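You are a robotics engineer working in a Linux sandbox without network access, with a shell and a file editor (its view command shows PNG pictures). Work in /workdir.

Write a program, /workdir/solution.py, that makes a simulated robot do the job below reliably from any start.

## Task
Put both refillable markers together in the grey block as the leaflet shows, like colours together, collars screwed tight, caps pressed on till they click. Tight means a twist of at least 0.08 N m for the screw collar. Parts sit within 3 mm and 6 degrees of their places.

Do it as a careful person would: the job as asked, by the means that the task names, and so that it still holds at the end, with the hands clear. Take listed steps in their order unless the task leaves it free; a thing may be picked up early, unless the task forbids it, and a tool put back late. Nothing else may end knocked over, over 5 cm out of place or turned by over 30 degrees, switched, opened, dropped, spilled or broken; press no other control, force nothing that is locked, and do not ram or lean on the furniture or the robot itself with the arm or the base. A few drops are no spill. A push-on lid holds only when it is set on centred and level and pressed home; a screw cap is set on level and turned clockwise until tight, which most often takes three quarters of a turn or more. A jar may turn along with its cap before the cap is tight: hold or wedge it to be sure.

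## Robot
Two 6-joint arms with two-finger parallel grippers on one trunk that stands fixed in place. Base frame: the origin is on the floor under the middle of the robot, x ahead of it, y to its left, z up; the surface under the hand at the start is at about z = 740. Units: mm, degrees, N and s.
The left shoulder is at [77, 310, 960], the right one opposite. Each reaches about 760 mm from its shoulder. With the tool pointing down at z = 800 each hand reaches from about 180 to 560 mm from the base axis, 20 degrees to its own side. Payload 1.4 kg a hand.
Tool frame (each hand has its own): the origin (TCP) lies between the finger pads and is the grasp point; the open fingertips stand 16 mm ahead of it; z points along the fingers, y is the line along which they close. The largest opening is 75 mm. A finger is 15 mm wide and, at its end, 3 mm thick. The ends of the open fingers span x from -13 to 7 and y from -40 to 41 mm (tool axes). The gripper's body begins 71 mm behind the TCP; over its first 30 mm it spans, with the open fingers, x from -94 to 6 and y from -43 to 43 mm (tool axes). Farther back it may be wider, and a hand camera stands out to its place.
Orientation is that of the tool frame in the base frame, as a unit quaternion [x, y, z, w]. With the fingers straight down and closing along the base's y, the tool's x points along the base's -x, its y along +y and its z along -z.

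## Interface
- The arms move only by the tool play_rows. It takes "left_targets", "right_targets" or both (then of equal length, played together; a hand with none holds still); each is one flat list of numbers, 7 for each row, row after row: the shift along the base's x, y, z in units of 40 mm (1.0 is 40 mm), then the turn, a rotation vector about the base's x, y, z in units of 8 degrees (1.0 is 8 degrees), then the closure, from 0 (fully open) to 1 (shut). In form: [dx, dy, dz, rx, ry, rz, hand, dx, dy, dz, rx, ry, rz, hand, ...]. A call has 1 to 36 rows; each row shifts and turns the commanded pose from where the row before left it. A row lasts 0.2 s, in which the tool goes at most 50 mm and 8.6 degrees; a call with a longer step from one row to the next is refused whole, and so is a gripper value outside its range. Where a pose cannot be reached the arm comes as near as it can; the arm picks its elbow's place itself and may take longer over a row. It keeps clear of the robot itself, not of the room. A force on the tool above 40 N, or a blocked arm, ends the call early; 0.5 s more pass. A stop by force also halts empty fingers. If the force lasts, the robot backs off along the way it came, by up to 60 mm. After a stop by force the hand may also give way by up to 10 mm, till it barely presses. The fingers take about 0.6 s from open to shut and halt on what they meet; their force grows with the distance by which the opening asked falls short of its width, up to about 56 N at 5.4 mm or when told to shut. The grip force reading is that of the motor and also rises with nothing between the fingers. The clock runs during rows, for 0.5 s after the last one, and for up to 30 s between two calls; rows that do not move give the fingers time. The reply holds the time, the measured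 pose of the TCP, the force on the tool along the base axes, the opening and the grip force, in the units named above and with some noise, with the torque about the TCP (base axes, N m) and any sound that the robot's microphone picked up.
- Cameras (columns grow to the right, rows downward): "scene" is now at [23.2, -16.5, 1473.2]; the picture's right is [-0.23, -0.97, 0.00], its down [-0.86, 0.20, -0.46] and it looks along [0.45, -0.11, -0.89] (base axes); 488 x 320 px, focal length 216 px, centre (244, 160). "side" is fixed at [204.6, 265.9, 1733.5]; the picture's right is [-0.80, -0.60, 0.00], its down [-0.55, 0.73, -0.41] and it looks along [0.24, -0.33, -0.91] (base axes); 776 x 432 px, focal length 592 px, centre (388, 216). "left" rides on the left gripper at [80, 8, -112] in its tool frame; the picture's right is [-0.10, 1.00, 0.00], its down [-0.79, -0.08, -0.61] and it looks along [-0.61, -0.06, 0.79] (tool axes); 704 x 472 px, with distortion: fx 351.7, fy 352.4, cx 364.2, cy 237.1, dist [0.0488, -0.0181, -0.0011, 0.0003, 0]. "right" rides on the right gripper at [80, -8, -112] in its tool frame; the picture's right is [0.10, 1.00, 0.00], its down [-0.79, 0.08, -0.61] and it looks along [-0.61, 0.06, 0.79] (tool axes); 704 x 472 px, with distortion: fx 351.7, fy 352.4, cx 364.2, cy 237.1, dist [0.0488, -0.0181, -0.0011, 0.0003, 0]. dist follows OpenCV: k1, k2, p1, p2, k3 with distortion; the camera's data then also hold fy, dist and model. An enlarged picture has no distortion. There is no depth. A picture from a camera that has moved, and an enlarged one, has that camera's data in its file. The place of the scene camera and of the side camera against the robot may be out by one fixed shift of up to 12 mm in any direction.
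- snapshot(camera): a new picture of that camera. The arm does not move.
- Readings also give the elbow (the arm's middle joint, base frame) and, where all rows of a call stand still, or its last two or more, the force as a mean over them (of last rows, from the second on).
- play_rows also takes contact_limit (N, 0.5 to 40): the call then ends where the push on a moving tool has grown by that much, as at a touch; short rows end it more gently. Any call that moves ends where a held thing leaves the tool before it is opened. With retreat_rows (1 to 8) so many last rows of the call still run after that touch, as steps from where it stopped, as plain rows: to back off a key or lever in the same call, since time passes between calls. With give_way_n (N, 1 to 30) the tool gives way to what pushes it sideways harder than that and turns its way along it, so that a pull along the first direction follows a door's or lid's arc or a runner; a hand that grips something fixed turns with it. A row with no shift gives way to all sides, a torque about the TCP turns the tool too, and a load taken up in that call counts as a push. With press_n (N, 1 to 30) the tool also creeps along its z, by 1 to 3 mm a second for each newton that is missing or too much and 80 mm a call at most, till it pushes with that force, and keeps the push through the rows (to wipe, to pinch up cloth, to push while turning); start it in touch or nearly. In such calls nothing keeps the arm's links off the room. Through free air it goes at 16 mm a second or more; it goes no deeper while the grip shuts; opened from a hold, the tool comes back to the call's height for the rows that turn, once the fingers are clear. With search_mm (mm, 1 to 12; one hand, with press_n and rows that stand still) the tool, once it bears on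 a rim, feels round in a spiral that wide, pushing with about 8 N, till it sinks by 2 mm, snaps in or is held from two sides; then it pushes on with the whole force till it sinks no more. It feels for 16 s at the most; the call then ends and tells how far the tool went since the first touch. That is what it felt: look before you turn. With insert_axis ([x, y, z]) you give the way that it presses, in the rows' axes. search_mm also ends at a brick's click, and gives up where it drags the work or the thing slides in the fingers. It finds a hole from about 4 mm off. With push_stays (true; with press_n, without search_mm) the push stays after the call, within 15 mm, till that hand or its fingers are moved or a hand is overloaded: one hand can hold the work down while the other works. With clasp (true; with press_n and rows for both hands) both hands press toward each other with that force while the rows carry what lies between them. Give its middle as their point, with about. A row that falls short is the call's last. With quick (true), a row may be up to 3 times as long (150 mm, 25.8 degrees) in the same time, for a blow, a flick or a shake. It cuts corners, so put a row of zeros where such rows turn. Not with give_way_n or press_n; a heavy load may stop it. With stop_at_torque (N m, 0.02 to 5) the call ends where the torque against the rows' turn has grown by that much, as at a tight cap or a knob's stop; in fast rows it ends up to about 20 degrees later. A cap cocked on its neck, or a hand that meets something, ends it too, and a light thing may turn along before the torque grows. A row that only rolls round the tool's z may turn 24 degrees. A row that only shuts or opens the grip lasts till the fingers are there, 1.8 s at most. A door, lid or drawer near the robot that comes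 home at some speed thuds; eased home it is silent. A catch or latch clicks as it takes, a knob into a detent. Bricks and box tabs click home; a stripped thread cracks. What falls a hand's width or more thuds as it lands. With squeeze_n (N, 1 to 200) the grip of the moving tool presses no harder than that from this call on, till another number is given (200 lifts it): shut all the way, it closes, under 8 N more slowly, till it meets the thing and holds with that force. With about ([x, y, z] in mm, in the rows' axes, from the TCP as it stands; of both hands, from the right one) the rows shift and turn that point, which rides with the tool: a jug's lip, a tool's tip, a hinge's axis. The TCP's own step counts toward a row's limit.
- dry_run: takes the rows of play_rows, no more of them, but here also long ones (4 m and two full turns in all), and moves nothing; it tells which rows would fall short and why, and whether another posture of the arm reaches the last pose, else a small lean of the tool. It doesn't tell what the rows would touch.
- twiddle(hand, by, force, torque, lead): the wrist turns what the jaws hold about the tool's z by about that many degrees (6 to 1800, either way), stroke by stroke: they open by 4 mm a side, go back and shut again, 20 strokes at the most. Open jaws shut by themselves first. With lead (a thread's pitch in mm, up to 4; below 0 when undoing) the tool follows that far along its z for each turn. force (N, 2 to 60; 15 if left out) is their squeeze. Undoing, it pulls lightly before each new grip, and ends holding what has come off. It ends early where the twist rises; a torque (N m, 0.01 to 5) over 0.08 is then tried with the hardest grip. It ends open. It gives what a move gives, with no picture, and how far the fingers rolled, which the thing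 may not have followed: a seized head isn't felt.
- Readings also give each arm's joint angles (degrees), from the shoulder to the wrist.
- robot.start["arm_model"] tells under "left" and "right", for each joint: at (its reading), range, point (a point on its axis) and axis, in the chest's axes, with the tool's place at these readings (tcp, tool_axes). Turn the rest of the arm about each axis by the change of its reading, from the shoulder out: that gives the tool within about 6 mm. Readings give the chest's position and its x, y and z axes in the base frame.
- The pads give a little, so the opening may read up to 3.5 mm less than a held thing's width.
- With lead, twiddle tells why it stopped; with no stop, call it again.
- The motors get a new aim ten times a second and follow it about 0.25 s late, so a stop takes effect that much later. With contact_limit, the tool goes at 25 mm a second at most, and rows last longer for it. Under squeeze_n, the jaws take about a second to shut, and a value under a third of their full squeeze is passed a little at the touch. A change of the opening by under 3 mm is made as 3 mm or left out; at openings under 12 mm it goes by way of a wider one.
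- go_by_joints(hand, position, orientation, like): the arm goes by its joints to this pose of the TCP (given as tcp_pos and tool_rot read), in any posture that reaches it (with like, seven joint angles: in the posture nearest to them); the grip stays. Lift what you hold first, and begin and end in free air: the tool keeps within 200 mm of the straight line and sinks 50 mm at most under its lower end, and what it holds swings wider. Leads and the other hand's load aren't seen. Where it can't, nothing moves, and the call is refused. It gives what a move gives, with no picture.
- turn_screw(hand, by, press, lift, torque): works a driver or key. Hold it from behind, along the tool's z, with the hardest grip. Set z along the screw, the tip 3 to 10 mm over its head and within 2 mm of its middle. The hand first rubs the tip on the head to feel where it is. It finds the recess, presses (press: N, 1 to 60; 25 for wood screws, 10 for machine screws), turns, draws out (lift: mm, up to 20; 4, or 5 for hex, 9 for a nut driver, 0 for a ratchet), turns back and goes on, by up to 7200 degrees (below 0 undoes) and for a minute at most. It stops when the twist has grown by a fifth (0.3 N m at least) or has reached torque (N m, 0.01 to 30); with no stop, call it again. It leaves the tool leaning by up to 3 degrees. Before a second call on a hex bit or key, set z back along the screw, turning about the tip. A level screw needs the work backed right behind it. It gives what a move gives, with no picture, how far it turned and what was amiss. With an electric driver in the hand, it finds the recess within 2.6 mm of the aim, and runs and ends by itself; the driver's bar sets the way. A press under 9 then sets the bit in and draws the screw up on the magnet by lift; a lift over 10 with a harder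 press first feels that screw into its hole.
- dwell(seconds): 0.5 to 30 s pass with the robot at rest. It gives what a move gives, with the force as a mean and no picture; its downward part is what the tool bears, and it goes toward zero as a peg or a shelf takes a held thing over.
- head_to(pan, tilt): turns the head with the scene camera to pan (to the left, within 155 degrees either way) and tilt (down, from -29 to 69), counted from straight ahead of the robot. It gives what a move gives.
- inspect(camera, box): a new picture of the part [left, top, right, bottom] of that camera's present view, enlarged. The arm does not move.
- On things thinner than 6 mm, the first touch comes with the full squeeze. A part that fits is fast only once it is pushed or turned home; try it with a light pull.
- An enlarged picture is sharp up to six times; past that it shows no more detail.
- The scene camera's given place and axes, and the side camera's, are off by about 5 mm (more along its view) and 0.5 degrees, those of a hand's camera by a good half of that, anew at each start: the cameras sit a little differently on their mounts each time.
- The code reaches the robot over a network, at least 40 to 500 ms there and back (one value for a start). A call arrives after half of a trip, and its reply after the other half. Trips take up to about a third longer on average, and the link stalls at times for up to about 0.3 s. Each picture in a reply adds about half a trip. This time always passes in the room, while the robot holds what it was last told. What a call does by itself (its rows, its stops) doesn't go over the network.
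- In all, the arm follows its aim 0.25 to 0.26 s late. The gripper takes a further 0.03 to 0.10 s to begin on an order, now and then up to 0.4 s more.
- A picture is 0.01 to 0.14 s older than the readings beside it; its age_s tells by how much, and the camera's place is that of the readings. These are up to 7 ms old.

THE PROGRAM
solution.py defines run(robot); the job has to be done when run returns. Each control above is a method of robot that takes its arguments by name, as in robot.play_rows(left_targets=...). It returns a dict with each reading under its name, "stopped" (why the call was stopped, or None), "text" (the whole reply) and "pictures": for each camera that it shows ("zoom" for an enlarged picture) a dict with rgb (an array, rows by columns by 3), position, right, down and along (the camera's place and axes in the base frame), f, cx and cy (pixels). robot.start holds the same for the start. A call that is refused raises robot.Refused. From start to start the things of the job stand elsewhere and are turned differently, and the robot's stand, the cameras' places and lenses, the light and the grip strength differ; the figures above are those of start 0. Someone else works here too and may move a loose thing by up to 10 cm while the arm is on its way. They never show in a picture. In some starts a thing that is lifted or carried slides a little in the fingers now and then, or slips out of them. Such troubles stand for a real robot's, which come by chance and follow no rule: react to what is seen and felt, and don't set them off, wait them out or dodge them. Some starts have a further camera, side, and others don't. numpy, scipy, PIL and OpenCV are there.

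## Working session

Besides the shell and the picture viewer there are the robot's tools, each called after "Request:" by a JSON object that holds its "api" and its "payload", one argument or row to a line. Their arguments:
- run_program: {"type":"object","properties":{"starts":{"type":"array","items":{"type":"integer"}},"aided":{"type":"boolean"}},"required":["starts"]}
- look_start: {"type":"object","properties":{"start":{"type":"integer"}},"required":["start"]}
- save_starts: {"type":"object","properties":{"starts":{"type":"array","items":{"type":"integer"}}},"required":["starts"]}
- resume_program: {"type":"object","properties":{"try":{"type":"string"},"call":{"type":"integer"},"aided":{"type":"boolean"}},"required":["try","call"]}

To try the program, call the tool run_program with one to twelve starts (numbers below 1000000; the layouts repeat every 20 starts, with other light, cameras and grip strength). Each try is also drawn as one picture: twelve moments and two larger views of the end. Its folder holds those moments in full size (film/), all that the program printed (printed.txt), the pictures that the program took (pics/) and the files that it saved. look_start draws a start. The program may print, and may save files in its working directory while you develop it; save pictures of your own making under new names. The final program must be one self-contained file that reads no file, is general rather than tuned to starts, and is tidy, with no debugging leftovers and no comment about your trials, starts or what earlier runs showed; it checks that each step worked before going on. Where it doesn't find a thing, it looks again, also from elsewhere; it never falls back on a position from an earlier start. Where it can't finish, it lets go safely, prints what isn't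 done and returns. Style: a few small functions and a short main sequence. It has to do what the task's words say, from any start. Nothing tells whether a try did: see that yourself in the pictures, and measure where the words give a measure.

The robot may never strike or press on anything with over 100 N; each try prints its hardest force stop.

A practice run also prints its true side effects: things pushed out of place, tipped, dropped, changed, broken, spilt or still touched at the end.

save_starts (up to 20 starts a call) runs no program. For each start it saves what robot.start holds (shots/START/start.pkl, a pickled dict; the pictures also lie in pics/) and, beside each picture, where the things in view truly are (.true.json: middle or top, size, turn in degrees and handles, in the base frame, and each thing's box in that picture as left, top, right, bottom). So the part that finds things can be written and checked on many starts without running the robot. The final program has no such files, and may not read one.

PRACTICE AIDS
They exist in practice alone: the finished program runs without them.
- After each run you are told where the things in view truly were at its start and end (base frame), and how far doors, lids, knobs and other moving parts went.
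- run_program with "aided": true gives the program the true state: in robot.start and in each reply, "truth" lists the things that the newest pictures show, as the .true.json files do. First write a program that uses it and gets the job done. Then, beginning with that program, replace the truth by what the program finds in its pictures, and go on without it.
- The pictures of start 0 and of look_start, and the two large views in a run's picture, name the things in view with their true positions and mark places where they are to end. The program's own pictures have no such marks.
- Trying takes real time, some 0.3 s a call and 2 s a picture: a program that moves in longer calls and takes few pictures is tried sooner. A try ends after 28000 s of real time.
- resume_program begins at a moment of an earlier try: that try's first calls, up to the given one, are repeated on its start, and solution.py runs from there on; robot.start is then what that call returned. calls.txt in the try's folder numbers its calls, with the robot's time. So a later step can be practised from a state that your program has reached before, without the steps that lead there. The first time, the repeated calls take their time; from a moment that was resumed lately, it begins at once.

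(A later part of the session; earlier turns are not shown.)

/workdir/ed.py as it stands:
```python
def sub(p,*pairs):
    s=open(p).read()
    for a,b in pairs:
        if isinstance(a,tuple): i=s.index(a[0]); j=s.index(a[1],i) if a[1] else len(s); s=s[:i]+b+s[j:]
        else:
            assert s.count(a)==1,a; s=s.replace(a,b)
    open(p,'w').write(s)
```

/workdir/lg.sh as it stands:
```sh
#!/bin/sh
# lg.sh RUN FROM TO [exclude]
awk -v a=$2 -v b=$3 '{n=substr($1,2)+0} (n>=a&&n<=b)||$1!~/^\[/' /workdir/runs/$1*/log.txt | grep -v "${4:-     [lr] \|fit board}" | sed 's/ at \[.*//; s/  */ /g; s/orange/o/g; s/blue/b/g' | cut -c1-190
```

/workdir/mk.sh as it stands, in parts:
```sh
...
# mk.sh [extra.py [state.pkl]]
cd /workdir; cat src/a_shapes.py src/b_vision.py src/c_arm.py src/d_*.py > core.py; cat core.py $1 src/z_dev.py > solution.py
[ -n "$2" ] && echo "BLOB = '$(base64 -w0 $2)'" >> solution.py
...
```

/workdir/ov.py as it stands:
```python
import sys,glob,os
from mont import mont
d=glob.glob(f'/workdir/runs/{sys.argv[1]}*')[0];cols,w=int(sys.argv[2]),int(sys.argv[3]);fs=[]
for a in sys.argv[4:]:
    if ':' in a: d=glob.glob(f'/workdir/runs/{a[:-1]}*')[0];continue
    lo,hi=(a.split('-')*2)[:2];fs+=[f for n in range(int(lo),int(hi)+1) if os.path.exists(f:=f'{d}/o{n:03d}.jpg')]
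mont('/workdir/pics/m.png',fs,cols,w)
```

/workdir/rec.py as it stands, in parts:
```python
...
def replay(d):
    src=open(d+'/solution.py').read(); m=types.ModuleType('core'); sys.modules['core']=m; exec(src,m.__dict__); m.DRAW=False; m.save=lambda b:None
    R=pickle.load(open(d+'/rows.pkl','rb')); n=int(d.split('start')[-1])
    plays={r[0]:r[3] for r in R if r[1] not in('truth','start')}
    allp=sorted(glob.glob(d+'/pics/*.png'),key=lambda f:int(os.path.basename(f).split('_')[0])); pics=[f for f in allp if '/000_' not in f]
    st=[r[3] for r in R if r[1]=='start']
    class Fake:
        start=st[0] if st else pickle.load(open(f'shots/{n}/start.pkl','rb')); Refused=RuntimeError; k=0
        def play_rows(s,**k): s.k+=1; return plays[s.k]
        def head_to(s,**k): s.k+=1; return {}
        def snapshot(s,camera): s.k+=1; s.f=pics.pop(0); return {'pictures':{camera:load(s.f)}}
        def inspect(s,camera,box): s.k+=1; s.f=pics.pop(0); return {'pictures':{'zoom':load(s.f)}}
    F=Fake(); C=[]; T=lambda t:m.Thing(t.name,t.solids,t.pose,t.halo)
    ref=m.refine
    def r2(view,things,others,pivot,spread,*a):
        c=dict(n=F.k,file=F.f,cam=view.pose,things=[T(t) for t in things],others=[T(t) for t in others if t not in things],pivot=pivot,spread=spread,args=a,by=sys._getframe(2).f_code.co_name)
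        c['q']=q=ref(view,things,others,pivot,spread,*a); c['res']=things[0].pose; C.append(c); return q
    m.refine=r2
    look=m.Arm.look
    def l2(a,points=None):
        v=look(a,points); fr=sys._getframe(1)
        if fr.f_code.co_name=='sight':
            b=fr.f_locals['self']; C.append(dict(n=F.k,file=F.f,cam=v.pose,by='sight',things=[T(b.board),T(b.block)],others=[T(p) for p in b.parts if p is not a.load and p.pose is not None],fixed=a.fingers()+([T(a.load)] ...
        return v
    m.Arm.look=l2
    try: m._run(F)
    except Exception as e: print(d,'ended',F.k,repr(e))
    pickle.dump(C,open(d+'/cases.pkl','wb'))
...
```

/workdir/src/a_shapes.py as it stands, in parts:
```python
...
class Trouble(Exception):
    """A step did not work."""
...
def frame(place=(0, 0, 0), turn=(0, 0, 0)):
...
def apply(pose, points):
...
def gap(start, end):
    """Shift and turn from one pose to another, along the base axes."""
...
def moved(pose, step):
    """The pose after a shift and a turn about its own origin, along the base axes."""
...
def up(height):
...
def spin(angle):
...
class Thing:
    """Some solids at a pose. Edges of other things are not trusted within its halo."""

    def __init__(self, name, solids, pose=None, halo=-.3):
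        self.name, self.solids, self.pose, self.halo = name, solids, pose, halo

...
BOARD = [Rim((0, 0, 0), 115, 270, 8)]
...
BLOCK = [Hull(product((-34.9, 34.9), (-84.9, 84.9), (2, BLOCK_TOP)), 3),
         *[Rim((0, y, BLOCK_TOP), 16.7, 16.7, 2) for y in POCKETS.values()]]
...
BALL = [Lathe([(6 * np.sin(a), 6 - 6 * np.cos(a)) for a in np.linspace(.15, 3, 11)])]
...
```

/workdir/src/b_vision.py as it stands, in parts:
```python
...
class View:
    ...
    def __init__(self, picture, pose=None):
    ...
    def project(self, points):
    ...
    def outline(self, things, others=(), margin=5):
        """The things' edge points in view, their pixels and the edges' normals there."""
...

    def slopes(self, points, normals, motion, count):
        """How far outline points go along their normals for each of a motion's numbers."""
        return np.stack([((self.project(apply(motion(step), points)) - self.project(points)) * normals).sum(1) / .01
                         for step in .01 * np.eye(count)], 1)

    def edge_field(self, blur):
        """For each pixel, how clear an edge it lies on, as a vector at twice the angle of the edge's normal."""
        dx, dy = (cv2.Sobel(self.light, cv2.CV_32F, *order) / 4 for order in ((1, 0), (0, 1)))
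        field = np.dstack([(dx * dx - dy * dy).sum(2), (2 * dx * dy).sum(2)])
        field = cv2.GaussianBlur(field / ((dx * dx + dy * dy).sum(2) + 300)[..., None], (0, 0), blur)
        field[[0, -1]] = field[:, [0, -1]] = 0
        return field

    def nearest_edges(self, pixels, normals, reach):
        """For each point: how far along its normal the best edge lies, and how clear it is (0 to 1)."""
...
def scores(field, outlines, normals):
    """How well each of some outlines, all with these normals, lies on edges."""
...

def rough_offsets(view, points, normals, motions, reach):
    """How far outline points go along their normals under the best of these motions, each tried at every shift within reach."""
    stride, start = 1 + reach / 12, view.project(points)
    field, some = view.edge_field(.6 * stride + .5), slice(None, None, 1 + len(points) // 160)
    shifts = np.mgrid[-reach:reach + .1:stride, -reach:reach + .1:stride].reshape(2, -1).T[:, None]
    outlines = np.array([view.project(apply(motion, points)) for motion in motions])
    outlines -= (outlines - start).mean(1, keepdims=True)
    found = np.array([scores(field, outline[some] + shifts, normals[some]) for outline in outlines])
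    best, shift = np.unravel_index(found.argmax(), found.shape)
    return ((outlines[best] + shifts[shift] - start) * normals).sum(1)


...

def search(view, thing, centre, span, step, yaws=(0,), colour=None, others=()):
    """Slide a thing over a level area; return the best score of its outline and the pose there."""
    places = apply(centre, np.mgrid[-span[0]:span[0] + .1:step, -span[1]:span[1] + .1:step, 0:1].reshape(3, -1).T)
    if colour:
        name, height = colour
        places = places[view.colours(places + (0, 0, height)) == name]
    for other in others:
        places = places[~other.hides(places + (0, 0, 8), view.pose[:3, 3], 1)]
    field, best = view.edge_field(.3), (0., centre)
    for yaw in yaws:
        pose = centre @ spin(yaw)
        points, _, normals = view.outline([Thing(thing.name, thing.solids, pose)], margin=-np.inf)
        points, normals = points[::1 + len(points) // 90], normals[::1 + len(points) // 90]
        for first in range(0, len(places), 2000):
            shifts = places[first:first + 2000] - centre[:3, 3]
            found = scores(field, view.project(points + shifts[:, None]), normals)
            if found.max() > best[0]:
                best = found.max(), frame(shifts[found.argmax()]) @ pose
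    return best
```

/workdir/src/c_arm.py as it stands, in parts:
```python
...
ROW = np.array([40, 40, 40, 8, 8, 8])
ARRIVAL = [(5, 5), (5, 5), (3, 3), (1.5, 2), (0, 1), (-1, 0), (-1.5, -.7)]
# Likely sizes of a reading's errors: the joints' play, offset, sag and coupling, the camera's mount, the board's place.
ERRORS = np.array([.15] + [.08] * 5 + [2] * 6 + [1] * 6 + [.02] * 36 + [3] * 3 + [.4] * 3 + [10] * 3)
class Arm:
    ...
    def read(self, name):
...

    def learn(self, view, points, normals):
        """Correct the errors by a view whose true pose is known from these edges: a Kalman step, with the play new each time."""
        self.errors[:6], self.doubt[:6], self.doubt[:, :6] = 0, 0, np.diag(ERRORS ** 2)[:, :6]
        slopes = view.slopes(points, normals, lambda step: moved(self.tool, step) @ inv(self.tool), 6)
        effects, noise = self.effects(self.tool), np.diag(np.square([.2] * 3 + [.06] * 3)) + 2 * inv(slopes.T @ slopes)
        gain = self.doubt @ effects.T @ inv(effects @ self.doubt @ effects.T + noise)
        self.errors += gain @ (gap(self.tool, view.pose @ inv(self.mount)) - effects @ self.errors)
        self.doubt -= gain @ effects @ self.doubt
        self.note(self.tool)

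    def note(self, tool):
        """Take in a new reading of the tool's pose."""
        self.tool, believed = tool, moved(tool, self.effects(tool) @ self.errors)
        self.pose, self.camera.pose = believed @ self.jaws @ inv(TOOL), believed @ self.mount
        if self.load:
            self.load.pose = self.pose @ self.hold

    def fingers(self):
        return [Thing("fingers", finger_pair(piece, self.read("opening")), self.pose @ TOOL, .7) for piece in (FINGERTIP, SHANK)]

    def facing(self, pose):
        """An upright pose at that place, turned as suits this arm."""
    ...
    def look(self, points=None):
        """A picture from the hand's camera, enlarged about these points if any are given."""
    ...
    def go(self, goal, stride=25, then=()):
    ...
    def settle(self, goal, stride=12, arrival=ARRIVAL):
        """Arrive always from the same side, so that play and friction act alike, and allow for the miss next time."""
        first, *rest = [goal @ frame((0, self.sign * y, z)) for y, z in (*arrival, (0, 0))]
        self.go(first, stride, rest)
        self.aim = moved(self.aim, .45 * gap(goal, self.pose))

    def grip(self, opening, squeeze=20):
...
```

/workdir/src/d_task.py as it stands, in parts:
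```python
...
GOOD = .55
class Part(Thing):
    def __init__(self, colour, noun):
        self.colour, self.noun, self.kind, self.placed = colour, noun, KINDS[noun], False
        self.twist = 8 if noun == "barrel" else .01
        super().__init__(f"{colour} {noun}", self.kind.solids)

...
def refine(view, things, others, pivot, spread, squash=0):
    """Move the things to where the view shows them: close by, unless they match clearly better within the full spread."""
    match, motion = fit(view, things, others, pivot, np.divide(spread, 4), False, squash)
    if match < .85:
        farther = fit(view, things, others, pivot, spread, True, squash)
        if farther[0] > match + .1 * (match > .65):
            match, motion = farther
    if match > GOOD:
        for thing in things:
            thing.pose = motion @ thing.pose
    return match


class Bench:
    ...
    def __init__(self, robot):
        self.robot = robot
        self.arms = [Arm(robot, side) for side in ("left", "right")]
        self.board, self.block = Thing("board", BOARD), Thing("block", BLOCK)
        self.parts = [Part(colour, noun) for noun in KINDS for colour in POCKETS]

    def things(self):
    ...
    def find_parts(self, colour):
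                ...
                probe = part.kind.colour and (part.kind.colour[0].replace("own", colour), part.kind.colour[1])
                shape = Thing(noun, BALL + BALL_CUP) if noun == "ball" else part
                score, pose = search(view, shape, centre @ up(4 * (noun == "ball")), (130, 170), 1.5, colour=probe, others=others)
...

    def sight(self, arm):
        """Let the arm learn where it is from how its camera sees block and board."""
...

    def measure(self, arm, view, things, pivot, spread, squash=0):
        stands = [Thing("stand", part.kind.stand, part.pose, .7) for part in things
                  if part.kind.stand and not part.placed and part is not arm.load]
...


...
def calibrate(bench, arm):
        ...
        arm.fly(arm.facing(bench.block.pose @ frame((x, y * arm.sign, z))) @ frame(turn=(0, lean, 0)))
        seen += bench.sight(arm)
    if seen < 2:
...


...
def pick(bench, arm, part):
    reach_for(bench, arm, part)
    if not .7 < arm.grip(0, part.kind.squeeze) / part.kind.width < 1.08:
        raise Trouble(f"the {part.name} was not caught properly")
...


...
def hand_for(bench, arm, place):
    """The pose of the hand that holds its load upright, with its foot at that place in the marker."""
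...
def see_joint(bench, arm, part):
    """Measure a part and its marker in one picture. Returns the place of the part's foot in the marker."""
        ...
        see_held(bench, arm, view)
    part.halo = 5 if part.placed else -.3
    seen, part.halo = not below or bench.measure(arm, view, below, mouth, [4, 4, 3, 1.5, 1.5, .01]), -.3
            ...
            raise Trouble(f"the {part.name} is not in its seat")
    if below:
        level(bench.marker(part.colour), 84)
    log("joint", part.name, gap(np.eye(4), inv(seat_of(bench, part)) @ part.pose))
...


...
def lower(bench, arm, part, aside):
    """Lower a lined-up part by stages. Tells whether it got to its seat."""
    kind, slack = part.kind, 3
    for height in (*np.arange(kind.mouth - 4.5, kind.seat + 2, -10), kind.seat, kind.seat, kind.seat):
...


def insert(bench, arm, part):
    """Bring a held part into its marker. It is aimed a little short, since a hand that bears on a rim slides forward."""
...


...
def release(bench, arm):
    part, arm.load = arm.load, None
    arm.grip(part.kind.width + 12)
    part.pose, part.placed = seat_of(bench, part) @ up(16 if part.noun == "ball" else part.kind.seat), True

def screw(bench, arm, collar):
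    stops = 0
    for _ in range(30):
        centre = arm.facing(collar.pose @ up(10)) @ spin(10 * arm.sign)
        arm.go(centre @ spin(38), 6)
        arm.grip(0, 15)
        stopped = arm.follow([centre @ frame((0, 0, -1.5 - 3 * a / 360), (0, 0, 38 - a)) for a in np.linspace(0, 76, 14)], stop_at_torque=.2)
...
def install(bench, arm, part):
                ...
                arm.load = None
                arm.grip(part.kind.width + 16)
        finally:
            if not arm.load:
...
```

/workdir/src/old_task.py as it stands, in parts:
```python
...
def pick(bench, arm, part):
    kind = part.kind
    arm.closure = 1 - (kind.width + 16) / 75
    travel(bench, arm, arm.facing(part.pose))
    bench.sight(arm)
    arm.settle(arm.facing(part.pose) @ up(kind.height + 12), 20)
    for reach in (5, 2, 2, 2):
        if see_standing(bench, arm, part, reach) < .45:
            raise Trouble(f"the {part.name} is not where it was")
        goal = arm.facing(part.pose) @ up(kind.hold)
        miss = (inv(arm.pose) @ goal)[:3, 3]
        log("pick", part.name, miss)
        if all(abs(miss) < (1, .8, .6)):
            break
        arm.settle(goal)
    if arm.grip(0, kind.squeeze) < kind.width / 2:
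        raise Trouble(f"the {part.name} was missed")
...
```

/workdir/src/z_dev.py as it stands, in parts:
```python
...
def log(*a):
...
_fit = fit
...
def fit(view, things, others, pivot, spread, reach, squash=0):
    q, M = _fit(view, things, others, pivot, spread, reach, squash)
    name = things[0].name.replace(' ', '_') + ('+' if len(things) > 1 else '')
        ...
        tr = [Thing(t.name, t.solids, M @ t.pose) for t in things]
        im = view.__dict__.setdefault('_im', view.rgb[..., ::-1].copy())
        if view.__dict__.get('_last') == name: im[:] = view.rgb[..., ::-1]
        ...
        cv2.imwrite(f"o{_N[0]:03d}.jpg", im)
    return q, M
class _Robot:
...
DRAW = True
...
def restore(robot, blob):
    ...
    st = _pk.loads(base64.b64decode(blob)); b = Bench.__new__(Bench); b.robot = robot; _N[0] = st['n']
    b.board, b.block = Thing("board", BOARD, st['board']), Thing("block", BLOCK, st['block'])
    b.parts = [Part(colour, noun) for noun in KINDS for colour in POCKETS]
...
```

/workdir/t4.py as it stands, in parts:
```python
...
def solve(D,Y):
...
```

```bash
cd /workdir && python3 - <<'EOF'
from ed import sub
sub('src/b_vision.py',
(('    def slopes(','    def edge_field'),'''    def slopes(self, place, normals, count):
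        """How far outline points go along their normals for each of the numbers that place them."""
        start, *others = [self.project(place(step)) for step in .01 * np.eye(count + 1, count, -1)]
        return ((others - start) * normals).sum(2).T / .01

'''),
(('def rough_offsets','def search'),'''def rough_offsets(view, outlines, normals, reach):
    """How far along its normals the first outline is from the best of all, each tried at every shift within reach."""
    stride = 1 + reach / 12
    field, some = view.edge_field(.6 * stride + .5), slice(None, None, 1 + len(normals) // 160)
    shifts = np.mgrid[-reach:reach + .1:stride, -reach:reach + .1:stride].reshape(2, -1).T[:, None]
    outlines = outlines - (outlines - outlines[0]).mean(1, keepdims=True)
    found = np.array([scores(field, outline[some] + shifts, normals[some]) for outline in outlines])
    best, shift = np.unravel_index(found.argmax(), found.shape)
    return ((outlines[best] + shifts[shift] - outlines[0]) * normals).sum(1)


def fit(view, things, others, pivot, spread, wide, squash=0):
    """Move things together till their outlines lie on the picture's edges, after a wide search if asked.

    spread is how far they may have shifted and turned in the pivot's axes, and how far the last may have slid
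    along its own axis; squash is by about how many percent they are flattened along the pivot's y.
    Returns the share of the outline that lies on edges, and the things' poses.
    """
    def poses(x):
        motion = pivot @ frame(x[:3], x[3:6]) @ np.diag([1, 1 - x[7] / 100, 1, 1]) @ inv(pivot)
        return [motion @ thing.pose @ up(x[6] * (thing is things[-1])) for thing in things]

    def place(step):
        return np.vstack([apply(pose @ inv(thing.pose), own[0]) for pose, thing, own in zip(poses(x + step), trial, outlines)])

    x, spread = np.r_[np.zeros(7), squash], np.r_[np.r_[spread, 0][:7], squash] + .01
    others = [other for other in others if other not in things]
    per_mm, random = view.f / norm(pivot[:3, 3] - view.pose[:3, 3]), np.random.default_rng(0)
    for share, window in [(1, 1000), (.6, 1000), (.3, 1000)] * wide + [(0, window) for window in (12, 9, 7, 5, 3, 2, 2)[wide:]]:
        trial = [Thing(thing.solids, pose) for thing, pose in zip(things, poses(x))]
        outlines = [view.outline([thing], others + trial) for thing in trial]
        _, pixels, normals = map(np.vstack, zip(*outlines))
        if len(pixels) < 15:
            return 0., poses(0 * x)
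        if share:
            draws = view.project([place(draw * spread) for draw in (0, *random.normal(0, share, (60, 8)))])
            offsets, clarity = rough_offsets(view, draws, normals, 2 + 2.5 * share * per_mm * max(spread[:3])), 1.
        else:
            offsets, clarity = view.nearest_edges(pixels, normals, window)
        step, slopes, stiffness = np.zeros(8), view.slopes(place, normals, 8), len(pixels) / 15 / spread ** 2
        for scale in (1, .6, .4, .3, .3):
            weighted = slopes.T * clarity / (1 + ((offsets - slopes @ step) / (scale * window)) ** 2) ** 2
            step = solve(weighted @ slopes + np.diag(stiffness), weighted @ offsets - stiffness * x)
        x += step
    return np.mean((clarity > .3) & (abs(offsets - slopes @ step) < 1.2 + .05 * per_mm)), poses(np.r_[x[:7], 0])


'''),
('Thing(thing.name, thing.solids, pose)], margin','Thing(thing.solids, pose)], margin'))
sub('src/a_shapes.py',('''    def __init__(self, name, solids, pose=None, halo=-.3):
        self.name, self.solids, self.pose, self.halo = name, solids, pose, halo''','''    def __init__(self, solids, pose=None, halo=-.3):
        self.solids, self.pose, self.halo = solids, pose, halo'''))
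sub('src/c_arm.py',
('ARRIVAL = [(5, 5), (5, 5), (3, 3), (1.5, 2), (0, 1), (-1, 0), (-1.5, -.7)]','ARRIVAL = [(0, 5, 5), (0, 5, 5), (0, 3, 3), (0, 1.5, 2), (0, 0, 1), (0, -1, 0), (0, -1.5, -.7)]\nRUB = [(-1, 1.5, 0), (-2, 2, 0), (-3, 0, 0), (-4, -2, -1), (-5, -1, -2), (-5, 1, -2), (-3, 0, -2), (-1, 0, -1)]'),
('frame((0, self.sign * y, z)) for y, z in (*arrival, (0, 0))]','frame((x, self.sign * y, z)) for x, y, z in (*arrival, (0, 0, 0))]'),
('Thing("fingers", ','Thing('),
(('    def learn(','    def note('),'''    def learn(self, view, points, normals):
        """Correct the errors by a view whose pose is known from these edges, unless that is too unlikely: a Kalman step."""
        self.errors[:6], self.doubt[:6], self.doubt[:, :6] = 0, 0, np.diag(ERRORS ** 2)[:, :6]
        slopes = view.slopes(lambda step: apply(moved(self.tool, step) @ inv(self.tool), points), normals, 6)
        effects, noise = self.effects(self.tool), np.diag(np.square([.2] * 3 + [.06] * 3)) + 2 * inv(slopes.T @ slopes + 1e-4 * np.eye(6))
        weight, news = inv(effects @ self.doubt @ effects.T + noise), gap(self.tool, view.pose @ inv(self.mount)) - effects @ self.errors
        likely = news @ weight @ news < 20 ** 2
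        log("learn", float(np.sqrt(news @ weight @ news)), len(points))
        if likely:
            gain = self.doubt @ effects.T @ weight
            self.errors, self.doubt = self.errors + gain @ news, self.doubt - gain @ effects @ self.doubt
        self.note(self.tool)
        return likely

'''))
sub('src/d_task.py',
('''        self.twist = 8 if noun == "barrel" else .01
        super().__init__(f"{colour} {noun}", self.kind.solids)''','''        self.name, self.twist = f"{colour} {noun}", 8 * (noun == "barrel")
        super().__init__(self.kind.solids)'''),
(('    match, motion = fit(view, things, others, pivot, np.divide','    return match\n'),'''    match, poses = fit(view, things, others, pivot, np.divide(spread, 4), False, squash)
    if match < .85:
        farther = fit(view, things, others, pivot, spread, True, squash)
        if farther[0] > match + .1 * (match > .65):
            match, poses = farther
    if match > GOOD:
        for thing, pose in zip(things, poses):
            thing.pose = pose
'''),
('Thing("board", BOARD), Thing("block", BLOCK)','Thing(BOARD), Thing(BLOCK)'),
('Thing(noun, BALL','Thing(BALL'),('Thing("stand", ','Thing('),
(('    def sight(','    def measure('),'''    def sight(self, arm, doubts=(1, 6, 10)):
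        """Let the arm learn where it is from how its camera sees block and board, searching ever wider."""
        view, best = arm.look(), 0
        scene = [Thing(thing.solids, thing.pose, 2.5) for thing in (self.board, *self.things()) if thing is not arm.load]
        hand = arm.fingers() + [arm.load] * bool(arm.load)
        for doubt in doubts:
            hiding = scene + [Thing(thing.solids, view.pose @ inv(arm.camera.pose) @ thing.pose, 1) for thing in hand]
            match, poses = fit(view, scene[:2], hiding, self.block.pose, [2 + doubt] * 3 + [.6 + doubt / 6] * 3, doubt > 1)
            if match > best + .03:
                best, view.pose = match, self.board.pose @ inv(poses[0]) @ view.pose
            if best > .9:
                break
        log("sight", float(best), gap(arm.pose, view.pose @ inv(arm.camera.pose) @ arm.pose))
        return best > .78 and arm.learn(view, *view.outline(scene[:2], hiding)[::2])

'''),
('seen += bench.sight(arm)','seen += bench.sight(arm, (10, 25, 10, 20, 5)) and bench.sight(arm)'),
('    if not .7 < arm.grip(0, part.kind.squeeze) / part.kind.width < 1.08:','    opening = arm.grip((part.kind.width - 3.3) * bool(part.kind.squash), part.kind.squeeze)\n    log("grip", part.name, opening, arm.read("grasp_force"))\n    if not -3.1 < opening - part.kind.width < 1.5:'),
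(('    part.halo = 5 if','    if below:\n        level'),'''    marker = below + [part] * part.placed
    if below and not bench.measure(arm, view, marker, mouth, [4, 4, 3, 1.5, 1.5, 0, 4 * part.placed]):
        raise Trouble(f"the {part.colour} marker is not where it was")
    spread = [4, 4, .3, 1, 1, part.twist] if part.noun in ("barrel", "ring") else [.5, .5, 2, 2, 2, 0]
    if part.placed and not bench.measure(arm, view, [part], part.pose @ up(part.kind.height / 2), spread):
        raise Trouble(f"the {part.name} is not in its seat")
'''),
(('    kind, slack = part.kind, 3','def insert('),'''    kind = part.kind
    for height in (*np.arange(kind.mouth - 4.5, kind.seat + 2, -10), kind.seat - 1):
        for way in ((), RUB):
            arm.settle(hand_for(bench, arm, (*aside, height)), 2, way)
            if see_joint(bench, arm, part)[2] < height + 3:
                break
            log("rub", part.name)
        else:
            log("TROUBLE", f"the {part.name} caught", float(height))
            return False
        aside = (0, 0)
    return True


'''),
('''    stops = 0
    for _ in range(30):''','''    stops = 0
    for stroke in range(30):'''),
('''        arm.go(centre @ spin(38), 6)
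''','''        if stroke == 0:
            for turn in (-38, 38):
                arm.go(centre @ spin(turn), 6)
                bench.sight(arm)
                see_joint(bench, arm, collar)
                centre = arm.facing(collar.pose @ up(10)) @ spin(10 * arm.sign)
        arm.go(centre @ spin(38), 6)
'''),
('arm.grip(part.kind.width + 12)\n    part.pose','arm.grip(part.kind.width + 16)\n    part.pose'))
sub('src/z_dev.py',
(('    q, M = _fit(','        im = view'),'''    q, P = _fit(view, things, others, pivot, spread, reach, squash); M = P[0] @ inv(things[0].pose)
    name = getattr(things[0], 'name', 'board' if things[0].solids is BOARD else 'thing').replace(' ', '_') + ('+' if len(things) > 1 else '')
    log("  far" if reach else "  fit", name, "q", float(q), "d", gap(np.eye(4), inv(pivot) @ M @ pivot), "at", (M @ pivot)[:3, 3])
    keep = view.__dict__.get('_last') == name and reach and view._near is not None and q < view._near + .1 * (view._near > .65)
    view._near = None if reach else q
    if DRAW and not keep:
        tr = [Thing(t.solids, p) for t, p in zip(things, P)]
'''),('return q, M','return q, P'),('Thing("board", BOARD, st[\'board\']), Thing("block", BLOCK','Thing(BOARD, st[\'board\']), Thing(BLOCK'))
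sub('rec.py',('T=lambda t:m.Thing(t.name,t.solids,t.pose,t.halo)','T=lambda t:(lambda u:(setattr(u,"name",getattr(t,"name","thing")),u)[1])(m.Thing(t.solids,t.pose,t.halo))'))
EOF
sed -i 's/, \.01\]/, 0]/' src/d_task.py; ./mk.sh; python3 t24.py 2>&1 | head -3
```

```text
100 [0.98, 0.98] [ 8.25  0.64 14.79  0.05]
101 [0.98, 0.98] [ 4.96 -2.87 12.34 -0.16]
102 [0.98, 0.98] [-1.75  2.97 10.83 -0.07]
```

Request:
{"api": "run_program", "payload": {
  "starts": [109,116,121,122,123,124,125,126]
}}

```text
start 109: the program ran to its end; ended at 1551 s after 1097 calls; force stops 0; side effects: none; picture: runs/025_start109/film.png
truly, at the start (base frame, mm): marker barrel middle [610.0, 135.0, 792.0], turned -90.0 degrees; mixing ball middle [470.0, 230.0, 760.0], turned -90.0 degrees; paint valve middle [470.0, 130.0, 765.0], turned -90.0 degrees; foam ring middle [535.0, 205.0, 755.0], turned -90.0 degrees; felt nib middle [470.0, 180.0, 767.0], turned -90.0 degrees; marker barrel middle [610.0, -135.0, 792.0], turned -90.0 degrees; mixing ball middle [470.0, -230.0, 760.0], turned -90.0 degrees; paint valve middle [470.0, -130.0, 765.0], turned -90.0 degrees; foam ring middle [535.0, -205.0, 755.0], turned -90.0 degrees; felt nib middle [470.0, -180.0, 767.0], turned -90.0 degrees; screw collar middle [537.0, 135.0, 771.0], turned -90.0 degrees; marker cap middle [610.0, 210.0, 782.0], turned -90.0 degrees; screw collar middle [537.0, -135.0, 771.0], turned -90.0 degrees; marker cap middle [610.0, -210.0, 782.0], turned -90.0 degrees
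truly, at the end (base frame, mm): marker barrel middle [541.0, 44.0, 801.0], turned -90.0 degrees; mixing ball middle [541.0, 42.0, 781.0], turned -129.0 degrees; paint valve middle [541.0, 44.0, 840.0], turned -101.0 degrees; foam ring middle [541.0, 44.0, 850.0], turned -122.0 degrees; felt nib middle [541.0, 45.0, 873.0], turned -98.0 degrees; marker barrel middle [540.0, -45.0, 801.0], turned -90.0 degrees; mixing ball middle [541.0, -44.0, 781.0], turned -61.0 degrees; paint valve middle [541.0, -45.0, 840.0], turned -80.0 degrees; foam ring middle [541.0, -45.0, 850.0], turned -76.0 degrees; felt nib middle [541.0, -45.0, 873.0], turned -78.0 degrees; screw collar middle [541.0, 44.0, 850.0], turned -99.0 degrees; marker cap middle [541.0, 44.0, 862.0], turned -111.0 degrees; screw collar middle [540.0, -45.0, 850.0], turned -82.0 degrees; marker cap middle [540.0, -45.0, 862.0], turned -71.0 degrees; filling block middle [540.0, 0.0, 762.0], turned -90.0 degrees; marker ware board middle [540.0, 0.0, 749.0], turned -90.0 degrees
[596]  blue collar does not get tight
[766]  blue collar does not get tight
[915]  orange nib was not caught properly
[949]  orange nib is not in its seat

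start 116: the program ran to its end; ended at 1132 s after 775 calls; force stops 0; side effects: none; picture: runs/025_start116/film.png
truly, at the start (base frame, mm): marker barrel middle [610.0, 135.0, 792.0], turned -90.0 degrees; mixing ball middle [470.0, 230.0, 760.0], turned -90.0 degrees; paint valve middle [470.0, 130.0, 765.0], turned -90.0 degrees; foam ring middle [535.0, 205.0, 755.0], turned -90.0 degrees; felt nib middle [470.0, 180.0, 767.0], turned -90.0 degrees; marker barrel middle [610.0, -135.0, 792.0], turned -90.0 degrees; mixing ball middle [470.0, -230.0, 760.0], turned -90.0 degrees; paint valve middle [470.0, -130.0, 765.0], turned -90.0 degrees; foam ring middle [535.0, -205.0, 755.0], turned -90.0 degrees; felt nib middle [470.0, -180.0, 767.0], turned -90.0 degrees; screw collar middle [537.0, 135.0, 771.0], turned -90.0 degrees; marker cap middle [610.0, 210.0, 782.0], turned -90.0 degrees; screw collar middle [537.0, -135.0, 771.0], turned -90.0 degrees; marker cap middle [610.0, -210.0, 782.0], turned -90.0 degrees
truly, at the end (base frame, mm): marker barrel middle [541.0, 45.0, 801.0], turned -91.0 degrees; mixing ball middle [540.0, 44.0, 781.0], turned -137.0 degrees; paint valve middle [541.0, 45.0, 840.0], turned -91.0 degrees; foam ring middle [541.0, 46.0, 850.0], turned -108.0 degrees; felt nib middle [541.0, 44.0, 873.0], turned -103.0 degrees; marker barrel middle [540.0, -45.0, 801.0], turned -90.0 degrees; mixing ball middle [538.0, -44.0, 781.0], turned -49.0 degrees; paint valve middle [540.0, -45.0, 840.0], turned -74.0 degrees; foam ring middle [540.0, -45.0, 850.0], turned -66.0 degrees; felt nib middle [470.0, -181.0, 767.0], turned -87.0 degrees; screw collar middle [541.0, 45.0, 850.0], turned -100.0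 degrees; marker cap middle [541.0, 45.0, 862.0], turned -110.0 degrees; screw collar middle [540.0, -45.0, 850.0], turned -81.0 degrees; marker cap middle [610.0, -210.0, 782.0], turned -90.0 degrees; filling block middle [540.0, 0.0, 762.0], turned -90.0 degrees; marker ware board middle [540.0, 0.0, 749.0], turned -90.0 degrees
[259]  orange ring was not caught properly
[280]  orange ring was not caught properly
[356]  blue ring caught 85.00
[677]  blue nib was not caught properly
[692]  blue nib was not caught properly
[705]  blue nib was not caught properly
[720]  blue nib was not caught properly
failed: blue nib

start 121: the program ran to its end; ended at 1293 s after 795 calls; force stops 0; side effects: none; picture: runs/025_start121/film.png
truly, at the start (base frame, mm): marker barrel middle [610.0, 135.0, 792.0], turned -90.0 degrees; mixing ball middle [470.0, 230.0, 760.0], turned -90.0 degrees; paint valve middle [470.0, 130.0, 765.0], turned -90.0 degrees; foam ring middle [535.0, 205.0, 755.0], turned -90.0 degrees; felt nib middle [470.0, 180.0, 767.0], turned -90.0 degrees; marker barrel middle [610.0, -135.0, 792.0], turned -90.0 degrees; mixing ball middle [470.0, -230.0, 760.0], turned -90.0 degrees; paint valve middle [470.0, -130.0, 765.0], turned -90.0 degrees; foam ring middle [535.0, -205.0, 755.0], turned -90.0 degrees; felt nib middle [470.0, -180.0, 767.0], turned -90.0 degrees; screw collar middle [537.0, 135.0, 771.0], turned -90.0 degrees; marker cap middle [610.0, 210.0, 782.0], turned -90.0 degrees; screw collar middle [537.0, -135.0, 771.0], turned -90.0 degrees; marker cap middle [610.0, -210.0, 782.0], turned -90.0 degrees
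truly, at the end (base frame, mm): marker barrel middle [541.0, 45.0, 801.0], turned -90.0 degrees; mixing ball middle [540.0, 46.0, 781.0], turned -104.0 degrees; paint valve middle [541.0, 45.0, 840.0], turned -93.0 degrees; foam ring middle [541.0, 44.0, 850.0], turned -105.0 degrees; felt nib middle [541.0, 45.0, 873.0], turned -105.0 degrees; marker barrel middle [541.0, -45.0, 801.0], turned -90.0 degrees; mixing ball middle [542.0, -43.0, 781.0], turned -62.0 degrees; paint valve middle [541.0, -45.0, 840.0], turned -88.0 degrees; foam ring middle [541.0, -45.0, 850.0], turned -73.0 degrees; felt nib middle [541.0, -45.0, 873.0], turned -80.0 degrees; screw collar middle [541.0, 45.0, 850.0], turned -99.0 degrees; marker cap middle [541.0, 45.0, 862.0], turned -111.0 degrees; screw collar middle [541.0, -45.0, 850.0], turned -80.0 degrees; marker cap middle [541.0, -45.0, 862.0], turned -68.0 degrees; filling block middle [540.0, 0.0, 762.0], turned -90.0 degrees; marker ware board middle [540.0, 0.0, 749.0], turned -90.0 degrees
[607]  orange nib was not caught properly
[620]  orange nib was not caught properly

start 122: the program ran to its end; ended at 1795 s after 1251 calls; force stops 0; side effects: none; picture: runs/025_start122/film.png
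truly, at the start (base frame, mm): marker barrel middle [610.0, 135.0, 792.0], turned -90.0 degrees; mixing ball middle [470.0, 230.0, 760.0], turned -90.0 degrees; paint valve middle [470.0, 130.0, 765.0], turned -90.0 degrees; foam ring middle [535.0, 205.0, 755.0], turned -90.0 degrees; felt nib middle [470.0, 180.0, 767.0], turned -90.0 degrees; marker barrel middle [610.0, -135.0, 792.0], turned -90.0 degrees; mixing ball middle [470.0, -230.0, 760.0], turned -90.0 degrees; paint valve middle [470.0, -130.0, 765.0], turned -90.0 degrees; foam ring middle [535.0, -205.0, 755.0], turned -90.0 degrees; felt nib middle [470.0, -180.0, 767.0], turned -90.0 degrees; screw collar middle [537.0, 135.0, 771.0], turned -90.0 degrees; marker cap middle [610.0, 210.0, 782.0], turned -90.0 degrees; screw collar middle [537.0, -135.0, 771.0], turned -90.0 degrees; marker cap middle [610.0, -210.0, 782.0], turned -90.0 degrees
truly, at the end (base frame, mm): marker barrel middle [541.0, 45.0, 801.0], turned -90.0 degrees; mixing ball middle [540.0, 46.0, 781.0], turned -120.0 degrees; paint valve middle [541.0, 45.0, 840.0], turned -95.0 degrees; foam ring middle [541.0, 45.0, 850.0], turned -108.0 degrees; felt nib middle [541.0, 44.0, 873.0], turned -96.0 degrees; marker barrel middle [540.0, -45.0, 801.0], turned -89.0 degrees; paint valve middle [540.0, -45.0, 840.0], turned -81.0 degrees; foam ring middle [540.0, -45.0, 850.0], turned -69.0 degrees; felt nib middle [470.0, -180.0, 767.0], turned -90.0 degrees; screw collar middle [541.0, 45.0, 850.0], turned -99.0 degrees; marker cap middle [541.0, 45.0, 862.0], turned -110.0 degrees; screw collar middle [540.0, -45.0, 850.0], turned -80.0 degrees; marker cap middle [610.0, -210.0, 782.0], turned -90.0 degrees; filling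 block middle [540.0, 0.0, 762.0], turned -90.0 degrees; marker ware board middle [540.0, 0.0, 749.0], turned -90.0 degrees
[93]  right arm met something
[100] TROUBLE moved blue barrel [  -6.26    7.11 -105.68]
[630]  blue collar does not get tight
[798]  blue collar does not get tight
[966]  blue collar does not get tight
[1134]  blue collar does not get tight
failed: blue collar
[1174]  orange nib caught 96.00

start 123: the program ran to its end; ended at 1028 s after 754 calls; force stops 1, the hardest at 40 N; side effects: none; picture: runs/025_start123/film.png
truly, at the start (base frame, mm): marker barrel middle [610.0, 135.0, 792.0], turned -90.0 degrees; mixing ball middle [470.0, 230.0, 760.0], turned -90.0 degrees; paint valve middle [470.0, 130.0, 765.0], turned -90.0 degrees; foam ring middle [535.0, 205.0, 755.0], turned -90.0 degrees; felt nib middle [470.0, 180.0, 767.0], turned -90.0 degrees; marker barrel middle [610.0, -135.0, 792.0], turned -90.0 degrees; mixing ball middle [470.0, -230.0, 760.0], turned -90.0 degrees; paint valve middle [470.0, -130.0, 765.0], turned -90.0 degrees; foam ring middle [535.0, -205.0, 755.0], turned -90.0 degrees; felt nib middle [470.0, -180.0, 767.0], turned -90.0 degrees; screw collar middle [537.0, 135.0, 771.0], turned -90.0 degrees; marker cap middle [610.0, 210.0, 782.0], turned -90.0 degrees; screw collar middle [537.0, -135.0, 771.0], turned -90.0 degrees; marker cap middle [610.0, -210.0, 782.0], turned -90.0 degrees; filling block middle [540.0, 0.0, 762.0], turned -90.0 degrees; marker ware board middle [540.0, 0.0, 749.0], turned -90.0 degrees
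truly, at the end (base frame, mm): marker barrel middle [541.0, 45.0, 801.0], turned -90.0 degrees; mixing ball middle [541.0, 45.0, 781.0], turned -117.0 degrees; paint valve middle [541.0, 45.0, 840.0], turned -111.0 degrees; foam ring middle [541.0, 45.0, 850.0], turned -124.0 degrees; felt nib middle [541.0, 45.0, 873.0], turned -107.0 degrees; marker barrel middle [541.0, -44.0, 801.0], turned -90.0 degrees; mixing ball middle [542.0, -45.0, 781.0], turned -75.0 degrees; paint valve middle [540.0, -45.0, 840.0], turned -84.0 degrees; foam ring middle [541.0, -45.0, 850.0], turned -75.0 degrees; felt nib middle [541.0, -44.0, 873.0], turned -79.0 degrees; screw collar middle [541.0, 45.0, 850.0], turned -99.0 degrees; marker cap middle [541.0, 45.0, 862.0], turned -112.0 degrees; screw collar middle [541.0, -44.0, 850.0], turned -81.0 degrees; marker cap middle [541.0, -44.0, 862.0], turned -71.0 degrees; filling block middle [540.0, 0.0, 762.0], turned -90.0 degrees; marker ware board middle [540.0, 0.0, 749.0], turned -90.0 degrees
[292]  blue ring is not where it was
[297] TROUBLE moved blue ring [-10.34  27.06   0.  ]

start 124: the program ran to its end; ended at 1291 s after 678 calls; force stops 0; side effects: none; picture: runs/025_start124/film.png
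truly, at the start (base frame, mm): marker barrel middle [610.0, 135.0, 792.0], turned -90.0 degrees; mixing ball middle [470.0, 230.0, 760.0], turned -90.0 degrees; paint valve middle [470.0, 130.0, 765.0], turned -90.0 degrees; foam ring middle [535.0, 205.0, 755.0], turned -90.0 degrees; felt nib middle [470.0, 180.0, 767.0], turned -90.0 degrees; marker barrel middle [610.0, -135.0, 792.0], turned -90.0 degrees; mixing ball middle [470.0, -230.0, 760.0], turned -90.0 degrees; paint valve middle [470.0, -130.0, 765.0], turned -90.0 degrees; foam ring middle [535.0, -205.0, 755.0], turned -90.0 degrees; felt nib middle [470.0, -180.0, 767.0], turned -90.0 degrees; screw collar middle [537.0, 135.0, 771.0], turned -90.0 degrees; marker cap middle [610.0, 210.0, 782.0], turned -90.0 degrees; screw collar middle [537.0, -135.0, 771.0], turned -90.0 degrees; marker cap middle [610.0, -210.0, 782.0], turned -90.0 degrees; filling block middle [540.0, 0.0, 762.0], turned -90.0 degrees; marker ware board middle [540.0, 0.0, 749.0], turned -90.0 degrees
truly, at the end (base frame, mm): marker barrel middle [541.0, 45.0, 801.0], turned -90.0 degrees; mixing ball middle [540.0, 46.0, 781.0], turned -121.0 degrees; paint valve middle [541.0, 45.0, 840.0], turned -92.0 degrees; foam ring middle [541.0, 45.0, 850.0], turned -107.0 degrees; felt nib middle [541.0, 45.0, 873.0], turned -98.0 degrees; marker barrel middle [541.0, -45.0, 801.0], turned -91.0 degrees; mixing ball middle [540.0, -45.0, 781.0], turned -79.0 degrees; paint valve middle [541.0, -45.0, 840.0], turned -92.0 degrees; foam ring middle [541.0, -44.0, 850.0], turned -83.0 degrees; felt nib middle [541.0, -45.0, 873.0], turned -78.0 degrees; screw collar middle [541.0, 45.0, 850.0], turned -99.0 degrees; marker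 cap middle [541.0, 45.0, 862.0], turned -110.0 degrees; screw collar middle [541.0, -45.0, 850.0], turned -82.0 degrees; marker cap middle [610.0, -210.0, 782.0], turned -90.0 degrees; filling block middle [540.0, 0.0, 762.0], turned -90.0 degrees; marker ware board middle [540.0, 0.0, 749.0], turned -90.0 degrees
[609]  blue nib is not in the fingers
[614]  blue nib is not in the fingers
[619]  blue nib is not in the fingers
[624]  blue nib is not in the fingers
failed: blue nib

start 125: the program ran to its end; ended at 1154 s after 697 calls; force stops 0; side effects: none; picture: runs/025_start125/film.png
truly, at the start (base frame, mm): marker barrel middle [610.0, 135.0, 792.0], turned -90.0 degrees; mixing ball middle [470.0, 230.0, 760.0], turned -90.0 degrees; paint valve middle [470.0, 130.0, 765.0], turned -90.0 degrees; foam ring middle [535.0, 205.0, 755.0], turned -90.0 degrees; felt nib middle [470.0, 180.0, 767.0], turned -90.0 degrees; marker barrel middle [610.0, -135.0, 792.0], turned -90.0 degrees; mixing ball middle [470.0, -230.0, 760.0], turned -90.0 degrees; paint valve middle [470.0, -130.0, 765.0], turned -90.0 degrees; foam ring middle [535.0, -205.0, 755.0], turned -90.0 degrees; felt nib middle [470.0, -180.0, 767.0], turned -90.0 degrees; screw collar middle [537.0, 135.0, 771.0], turned -90.0 degrees; marker cap middle [610.0, 210.0, 782.0], turned -90.0 degrees; screw collar middle [537.0, -135.0, 771.0], turned -90.0 degrees; marker cap middle [610.0, -210.0, 782.0], turned -90.0 degrees; filling block middle [540.0, 0.0, 762.0], turned -90.0 degrees; marker ware board middle [540.0, 0.0, 749.0], turned -90.0 degrees
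truly, at the end (base frame, mm): marker barrel middle [541.0, 45.0, 801.0], turned -90.0 degrees; mixing ball middle [539.0, 45.0, 781.0], turned -115.0 degrees; paint valve middle [541.0, 45.0, 840.0], turned -78.0 degrees; foam ring middle [541.0, 45.0, 850.0], turned -99.0 degrees; felt nib middle [541.0, 45.0, 873.0], turned -102.0 degrees; marker barrel middle [541.0, -45.0, 801.0], turned -90.0 degrees; paint valve middle [541.0, -44.0, 840.0], turned -96.0 degrees; foam ring middle [541.0, -44.0, 850.0], turned -71.0 degrees; felt nib middle [541.0, -45.0, 873.0], turned -80.0 degrees; screw collar middle [541.0, 45.0, 850.0], turned -99.0 degrees; marker cap middle [541.0, 45.0, 862.0], turned -110.0 degrees; screw collar middle [541.0, -45.0, 850.0], turned -81.0 degrees; marker cap middle [541.0, -45.0, 862.0], turned -71.0 degrees; filling block middle [540.0, 0.0, 762.0], turned -90.0 degrees; marker ware board middle [540.0, 0.0, 749.0], turned -90.0 degrees

start 126: the program ran to its end; ended at 650 s after 455 calls; force stops 0; side effects: none; picture: runs/025_start126/film.png
truly, at the start (base frame, mm): marker barrel middle [610.0, 135.0, 792.0], turned -90.0 degrees; mixing ball middle [470.0, 230.0, 760.0], turned -90.0 degrees; paint valve middle [470.0, 130.0, 765.0], turned -90.0 degrees; foam ring middle [535.0, 205.0, 755.0], turned -90.0 degrees; felt nib middle [470.0, 180.0, 767.0], turned -90.0 degrees; marker barrel middle [610.0, -135.0, 792.0], turned -90.0 degrees; mixing ball middle [470.0, -230.0, 760.0], turned -90.0 degrees; paint valve middle [470.0, -130.0, 765.0], turned -90.0 degrees; foam ring middle [535.0, -205.0, 755.0], turned -90.0 degrees; felt nib middle [470.0, -180.0, 767.0], turned -90.0 degrees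; screw collar middle [537.0, 135.0, 771.0], turned -90.0 degrees; marker cap middle [610.0, 210.0, 782.0], turned -90.0 degrees; screw collar middle [537.0, -135.0, 771.0], turned -90.0 degrees; marker cap middle [610.0, -210.0, 782.0], turned -90.0 degrees
truly, at the end (base frame, mm): marker barrel middle [540.0, 45.0, 801.0], turned -90.0 degrees; mixing ball middle [470.0, 230.0, 760.0], turned -90.0 degrees; paint valve middle [470.0, 130.0, 765.0], turned -90.0 degrees; foam ring middle [535.0, 205.0, 755.0], turned -90.0 degrees; felt nib middle [470.0, 180.0, 767.0], turned -90.0 degrees; marker barrel middle [541.0, -44.0, 801.0], turned -90.0 degrees; mixing ball middle [541.0, -46.0, 781.0], turned -70.0 degrees; paint valve middle [540.0, -44.0, 840.0], turned -87.0 degrees; foam ring middle [540.0, -45.0, 850.0], turned -75.0 degrees; felt nib middle [541.0, -44.0, 873.0], turned -80.0 degrees; screw collar middle [537.0, 135.0, 771.0], turned -90.0 degrees; marker cap middle [610.0, 210.0, 782.0], turned -90.0 degrees; screw collar middle [541.0, -44.0, 850.0], turned -81.0 degrees; marker cap middle [541.0, -44.0, 862.0], turned -72.0 degrees; filling block middle [540.0, 0.0, 762.0], turned -90.0 degrees; marker ware board middle [540.0, 0.0, 749.0], turned -90.0 degrees
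[115]  orange ball is not where it was
[125]  orange ball is not where it was
[135]  orange ball is not where it was
[145]  orange ball is not where it was
failed: orange ball
[402]  blue cap is not where it was
[407] TROUBLE moved blue cap [-60.85 -17.96  -1.18]
```

```bash
cd /workdir; grep -h " grip " runs/025*/log.txt | grep "nib\|ring" | awk '{print $4,$5,$6}' | sort | tr '\n' ';'; echo; ./lg.sh 025_start122 560 575 "survey\|     [lr] " | cut -c1-150; ./lg.sh 025_start109 560 566 "survey\|     [lr] " | cut -c1-150; grep -B3 -A8 "force" runs/025_start123/log.txt | grep -v "fit\|far" | tail -14 | cut -c1-230; python3 ov.py 025_start122 3 560 565-569 025_start109: 949 025_start124: 607-609 614 025_start126: 115
```

```text
nib 10.0 4.0;nib 10.1 4.6;nib 10.1 8.1;nib 10.2 5.1;nib 10.3 4.2;nib 10.3 6.4;nib 10.4 3.5;nib 10.8 3.7;nib 8.4 39.6;nib 8.4 40.4;nib 8.4 40.6;nib 8.4 42.8;nib 8.4 43.8;nib 8.4 45.2;nib 8.8 40.6;nib 8.9 40.9;nib 9.0 16.8;nib 9.3 7.7;nib 9.5 7.3;nib 9.7 9.4;ring 17.6 2.1;ring 17.6 5.7;ring 18.4 3.2;ring 18.5 3.1;ring 18.6 3.7;ring 18.7 4.1;ring 18.8 4.2;ring 18.9 3.8;ring 18.9 4.2;ring 18.9 4.2;ring 19.2 2.3;ring 19.2 2.4;ring 19.2 2.5;ring 19.4 1.7;ring 19.4 1.8;ring 19.4 2.4;ring 19.5 2.7;
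[560] fit b_barrel+ q 0.83 d [ 0.46 -0.07 -0.06 0.05 0.05 0. ]
[560] far b_barrel+ q 0.89 d [ 0.77 0.33 2.6 0.04 0.07 -0. ]
[560] fit b_collar q 0.89 d [ 0.01 -0. -0. -0.04 -0.03 0. ]
[560] joint b collar [ 0.03 -0.05 72.96 -0.07 -0.03 -0. ]
[563] stroke stopped in row 4 (right hand): the torque grew by the amount asked; the commanded pose is now the measured one 61.02 [-0.08 0.03 -0.15] [
[565] fit b_barrel+ q 0.88 d [ 0.28 -0.62 -0.15 0.02 0.06 -0. ]
[565] fit b_collar q 0.95 d [ 0.01 -0.01 -0. 0.01 0.02 -0. ]
[565] joint b collar [ 0.03 -0.06 72.69 -0.05 -0.01 -0. ]
[568] stroke stopped in row 5 (right hand): the torque grew by the amount asked; the commanded pose is now the measured one 50.82 [ 0.01 -0.03 0.02] [
[570] fit b_barrel+ q 0.81 d [-0.67 0.86 0.22 0.03 0.04 0. ]
[570] far b_barrel+ q 0.89 d [-0.43 1.19 3. 0.02 0.04 0. ]
[570] fit b_collar q 0.87 d [-0. 0. 0.01 -0.03 -0.03 -0. ]
[570] joint b collar [ 0.04 -0.06 73.08 -0.08 -0.04 -0. ]
[573] stroke stopped in row 4 (right hand): the torque grew by the amount asked; the commanded pose is now the measured one 63.35 [ 0.01 0.03 -0.12] [
[575] fit b_barrel+ q 0.86 d [ 1.1 -1.08 -0.18 0.01 0.05 0. ]
[575] fit b_collar q 0.93 d [ 0.01 -0.01 -0. 0.02 0.02 -0. ]
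[575] joint b collar [ 0.04 -0.06 72.79 -0.06 -0.02 -0. ]
[561] fit b_barrel+ q 0.81 d [ 0.25 -0.36 0.03 -0.01 -0.01 -0. ]
[561] far b_barrel+ q 0.88 d [ 0.33 -0.25 2.17 0.02 -0.06 0. ]
[561] fit b_collar q 0.87 d [ 0. -0. 0. 0.01 -0.02 -0. ]
[561] joint b collar [ 0.06 0. 72.24 -0.01 -0.08 0. ]
[564] stroke stopped in row 5 (right hand): the torque grew by the amount asked; the commanded pose is now the measured one 50.77 [0.01 0.02 0.04] [-2
[566] fit b_barrel+ q 0.81 d [-0.67 0.73 0.05 0.01 0. 0. ]
[566] far b_barrel+ q 0.88 d [-0.48 1.02 2.16 -0.05 -0.01 -0. ]
[566] fit b_collar q 0.88 d [-0. 0.01 0. -0.01 -0.02 0. ]
[566] joint b collar [ 0.07 0. 72.32 -0.01 -0.1 0. ]
[153] hold [-0.43  0.    0.79 -0.01  0.06 18.71]
[153] joint orange ball [  0.7   -0.41  80.25  -0.02  -0.03 -18.37]
[157] saved
[158] survey blue cap 0.82 [ 608.05 -207.48  762.31]
[158] survey blue collar 0.80 [ 536.49 -133.56  762.31]
[158] survey blue valve 0.63 [ 469.02 -127.16  762.31]
[158] survey blue ring 0.96 [ 533.08 -202.54  762.31]
```

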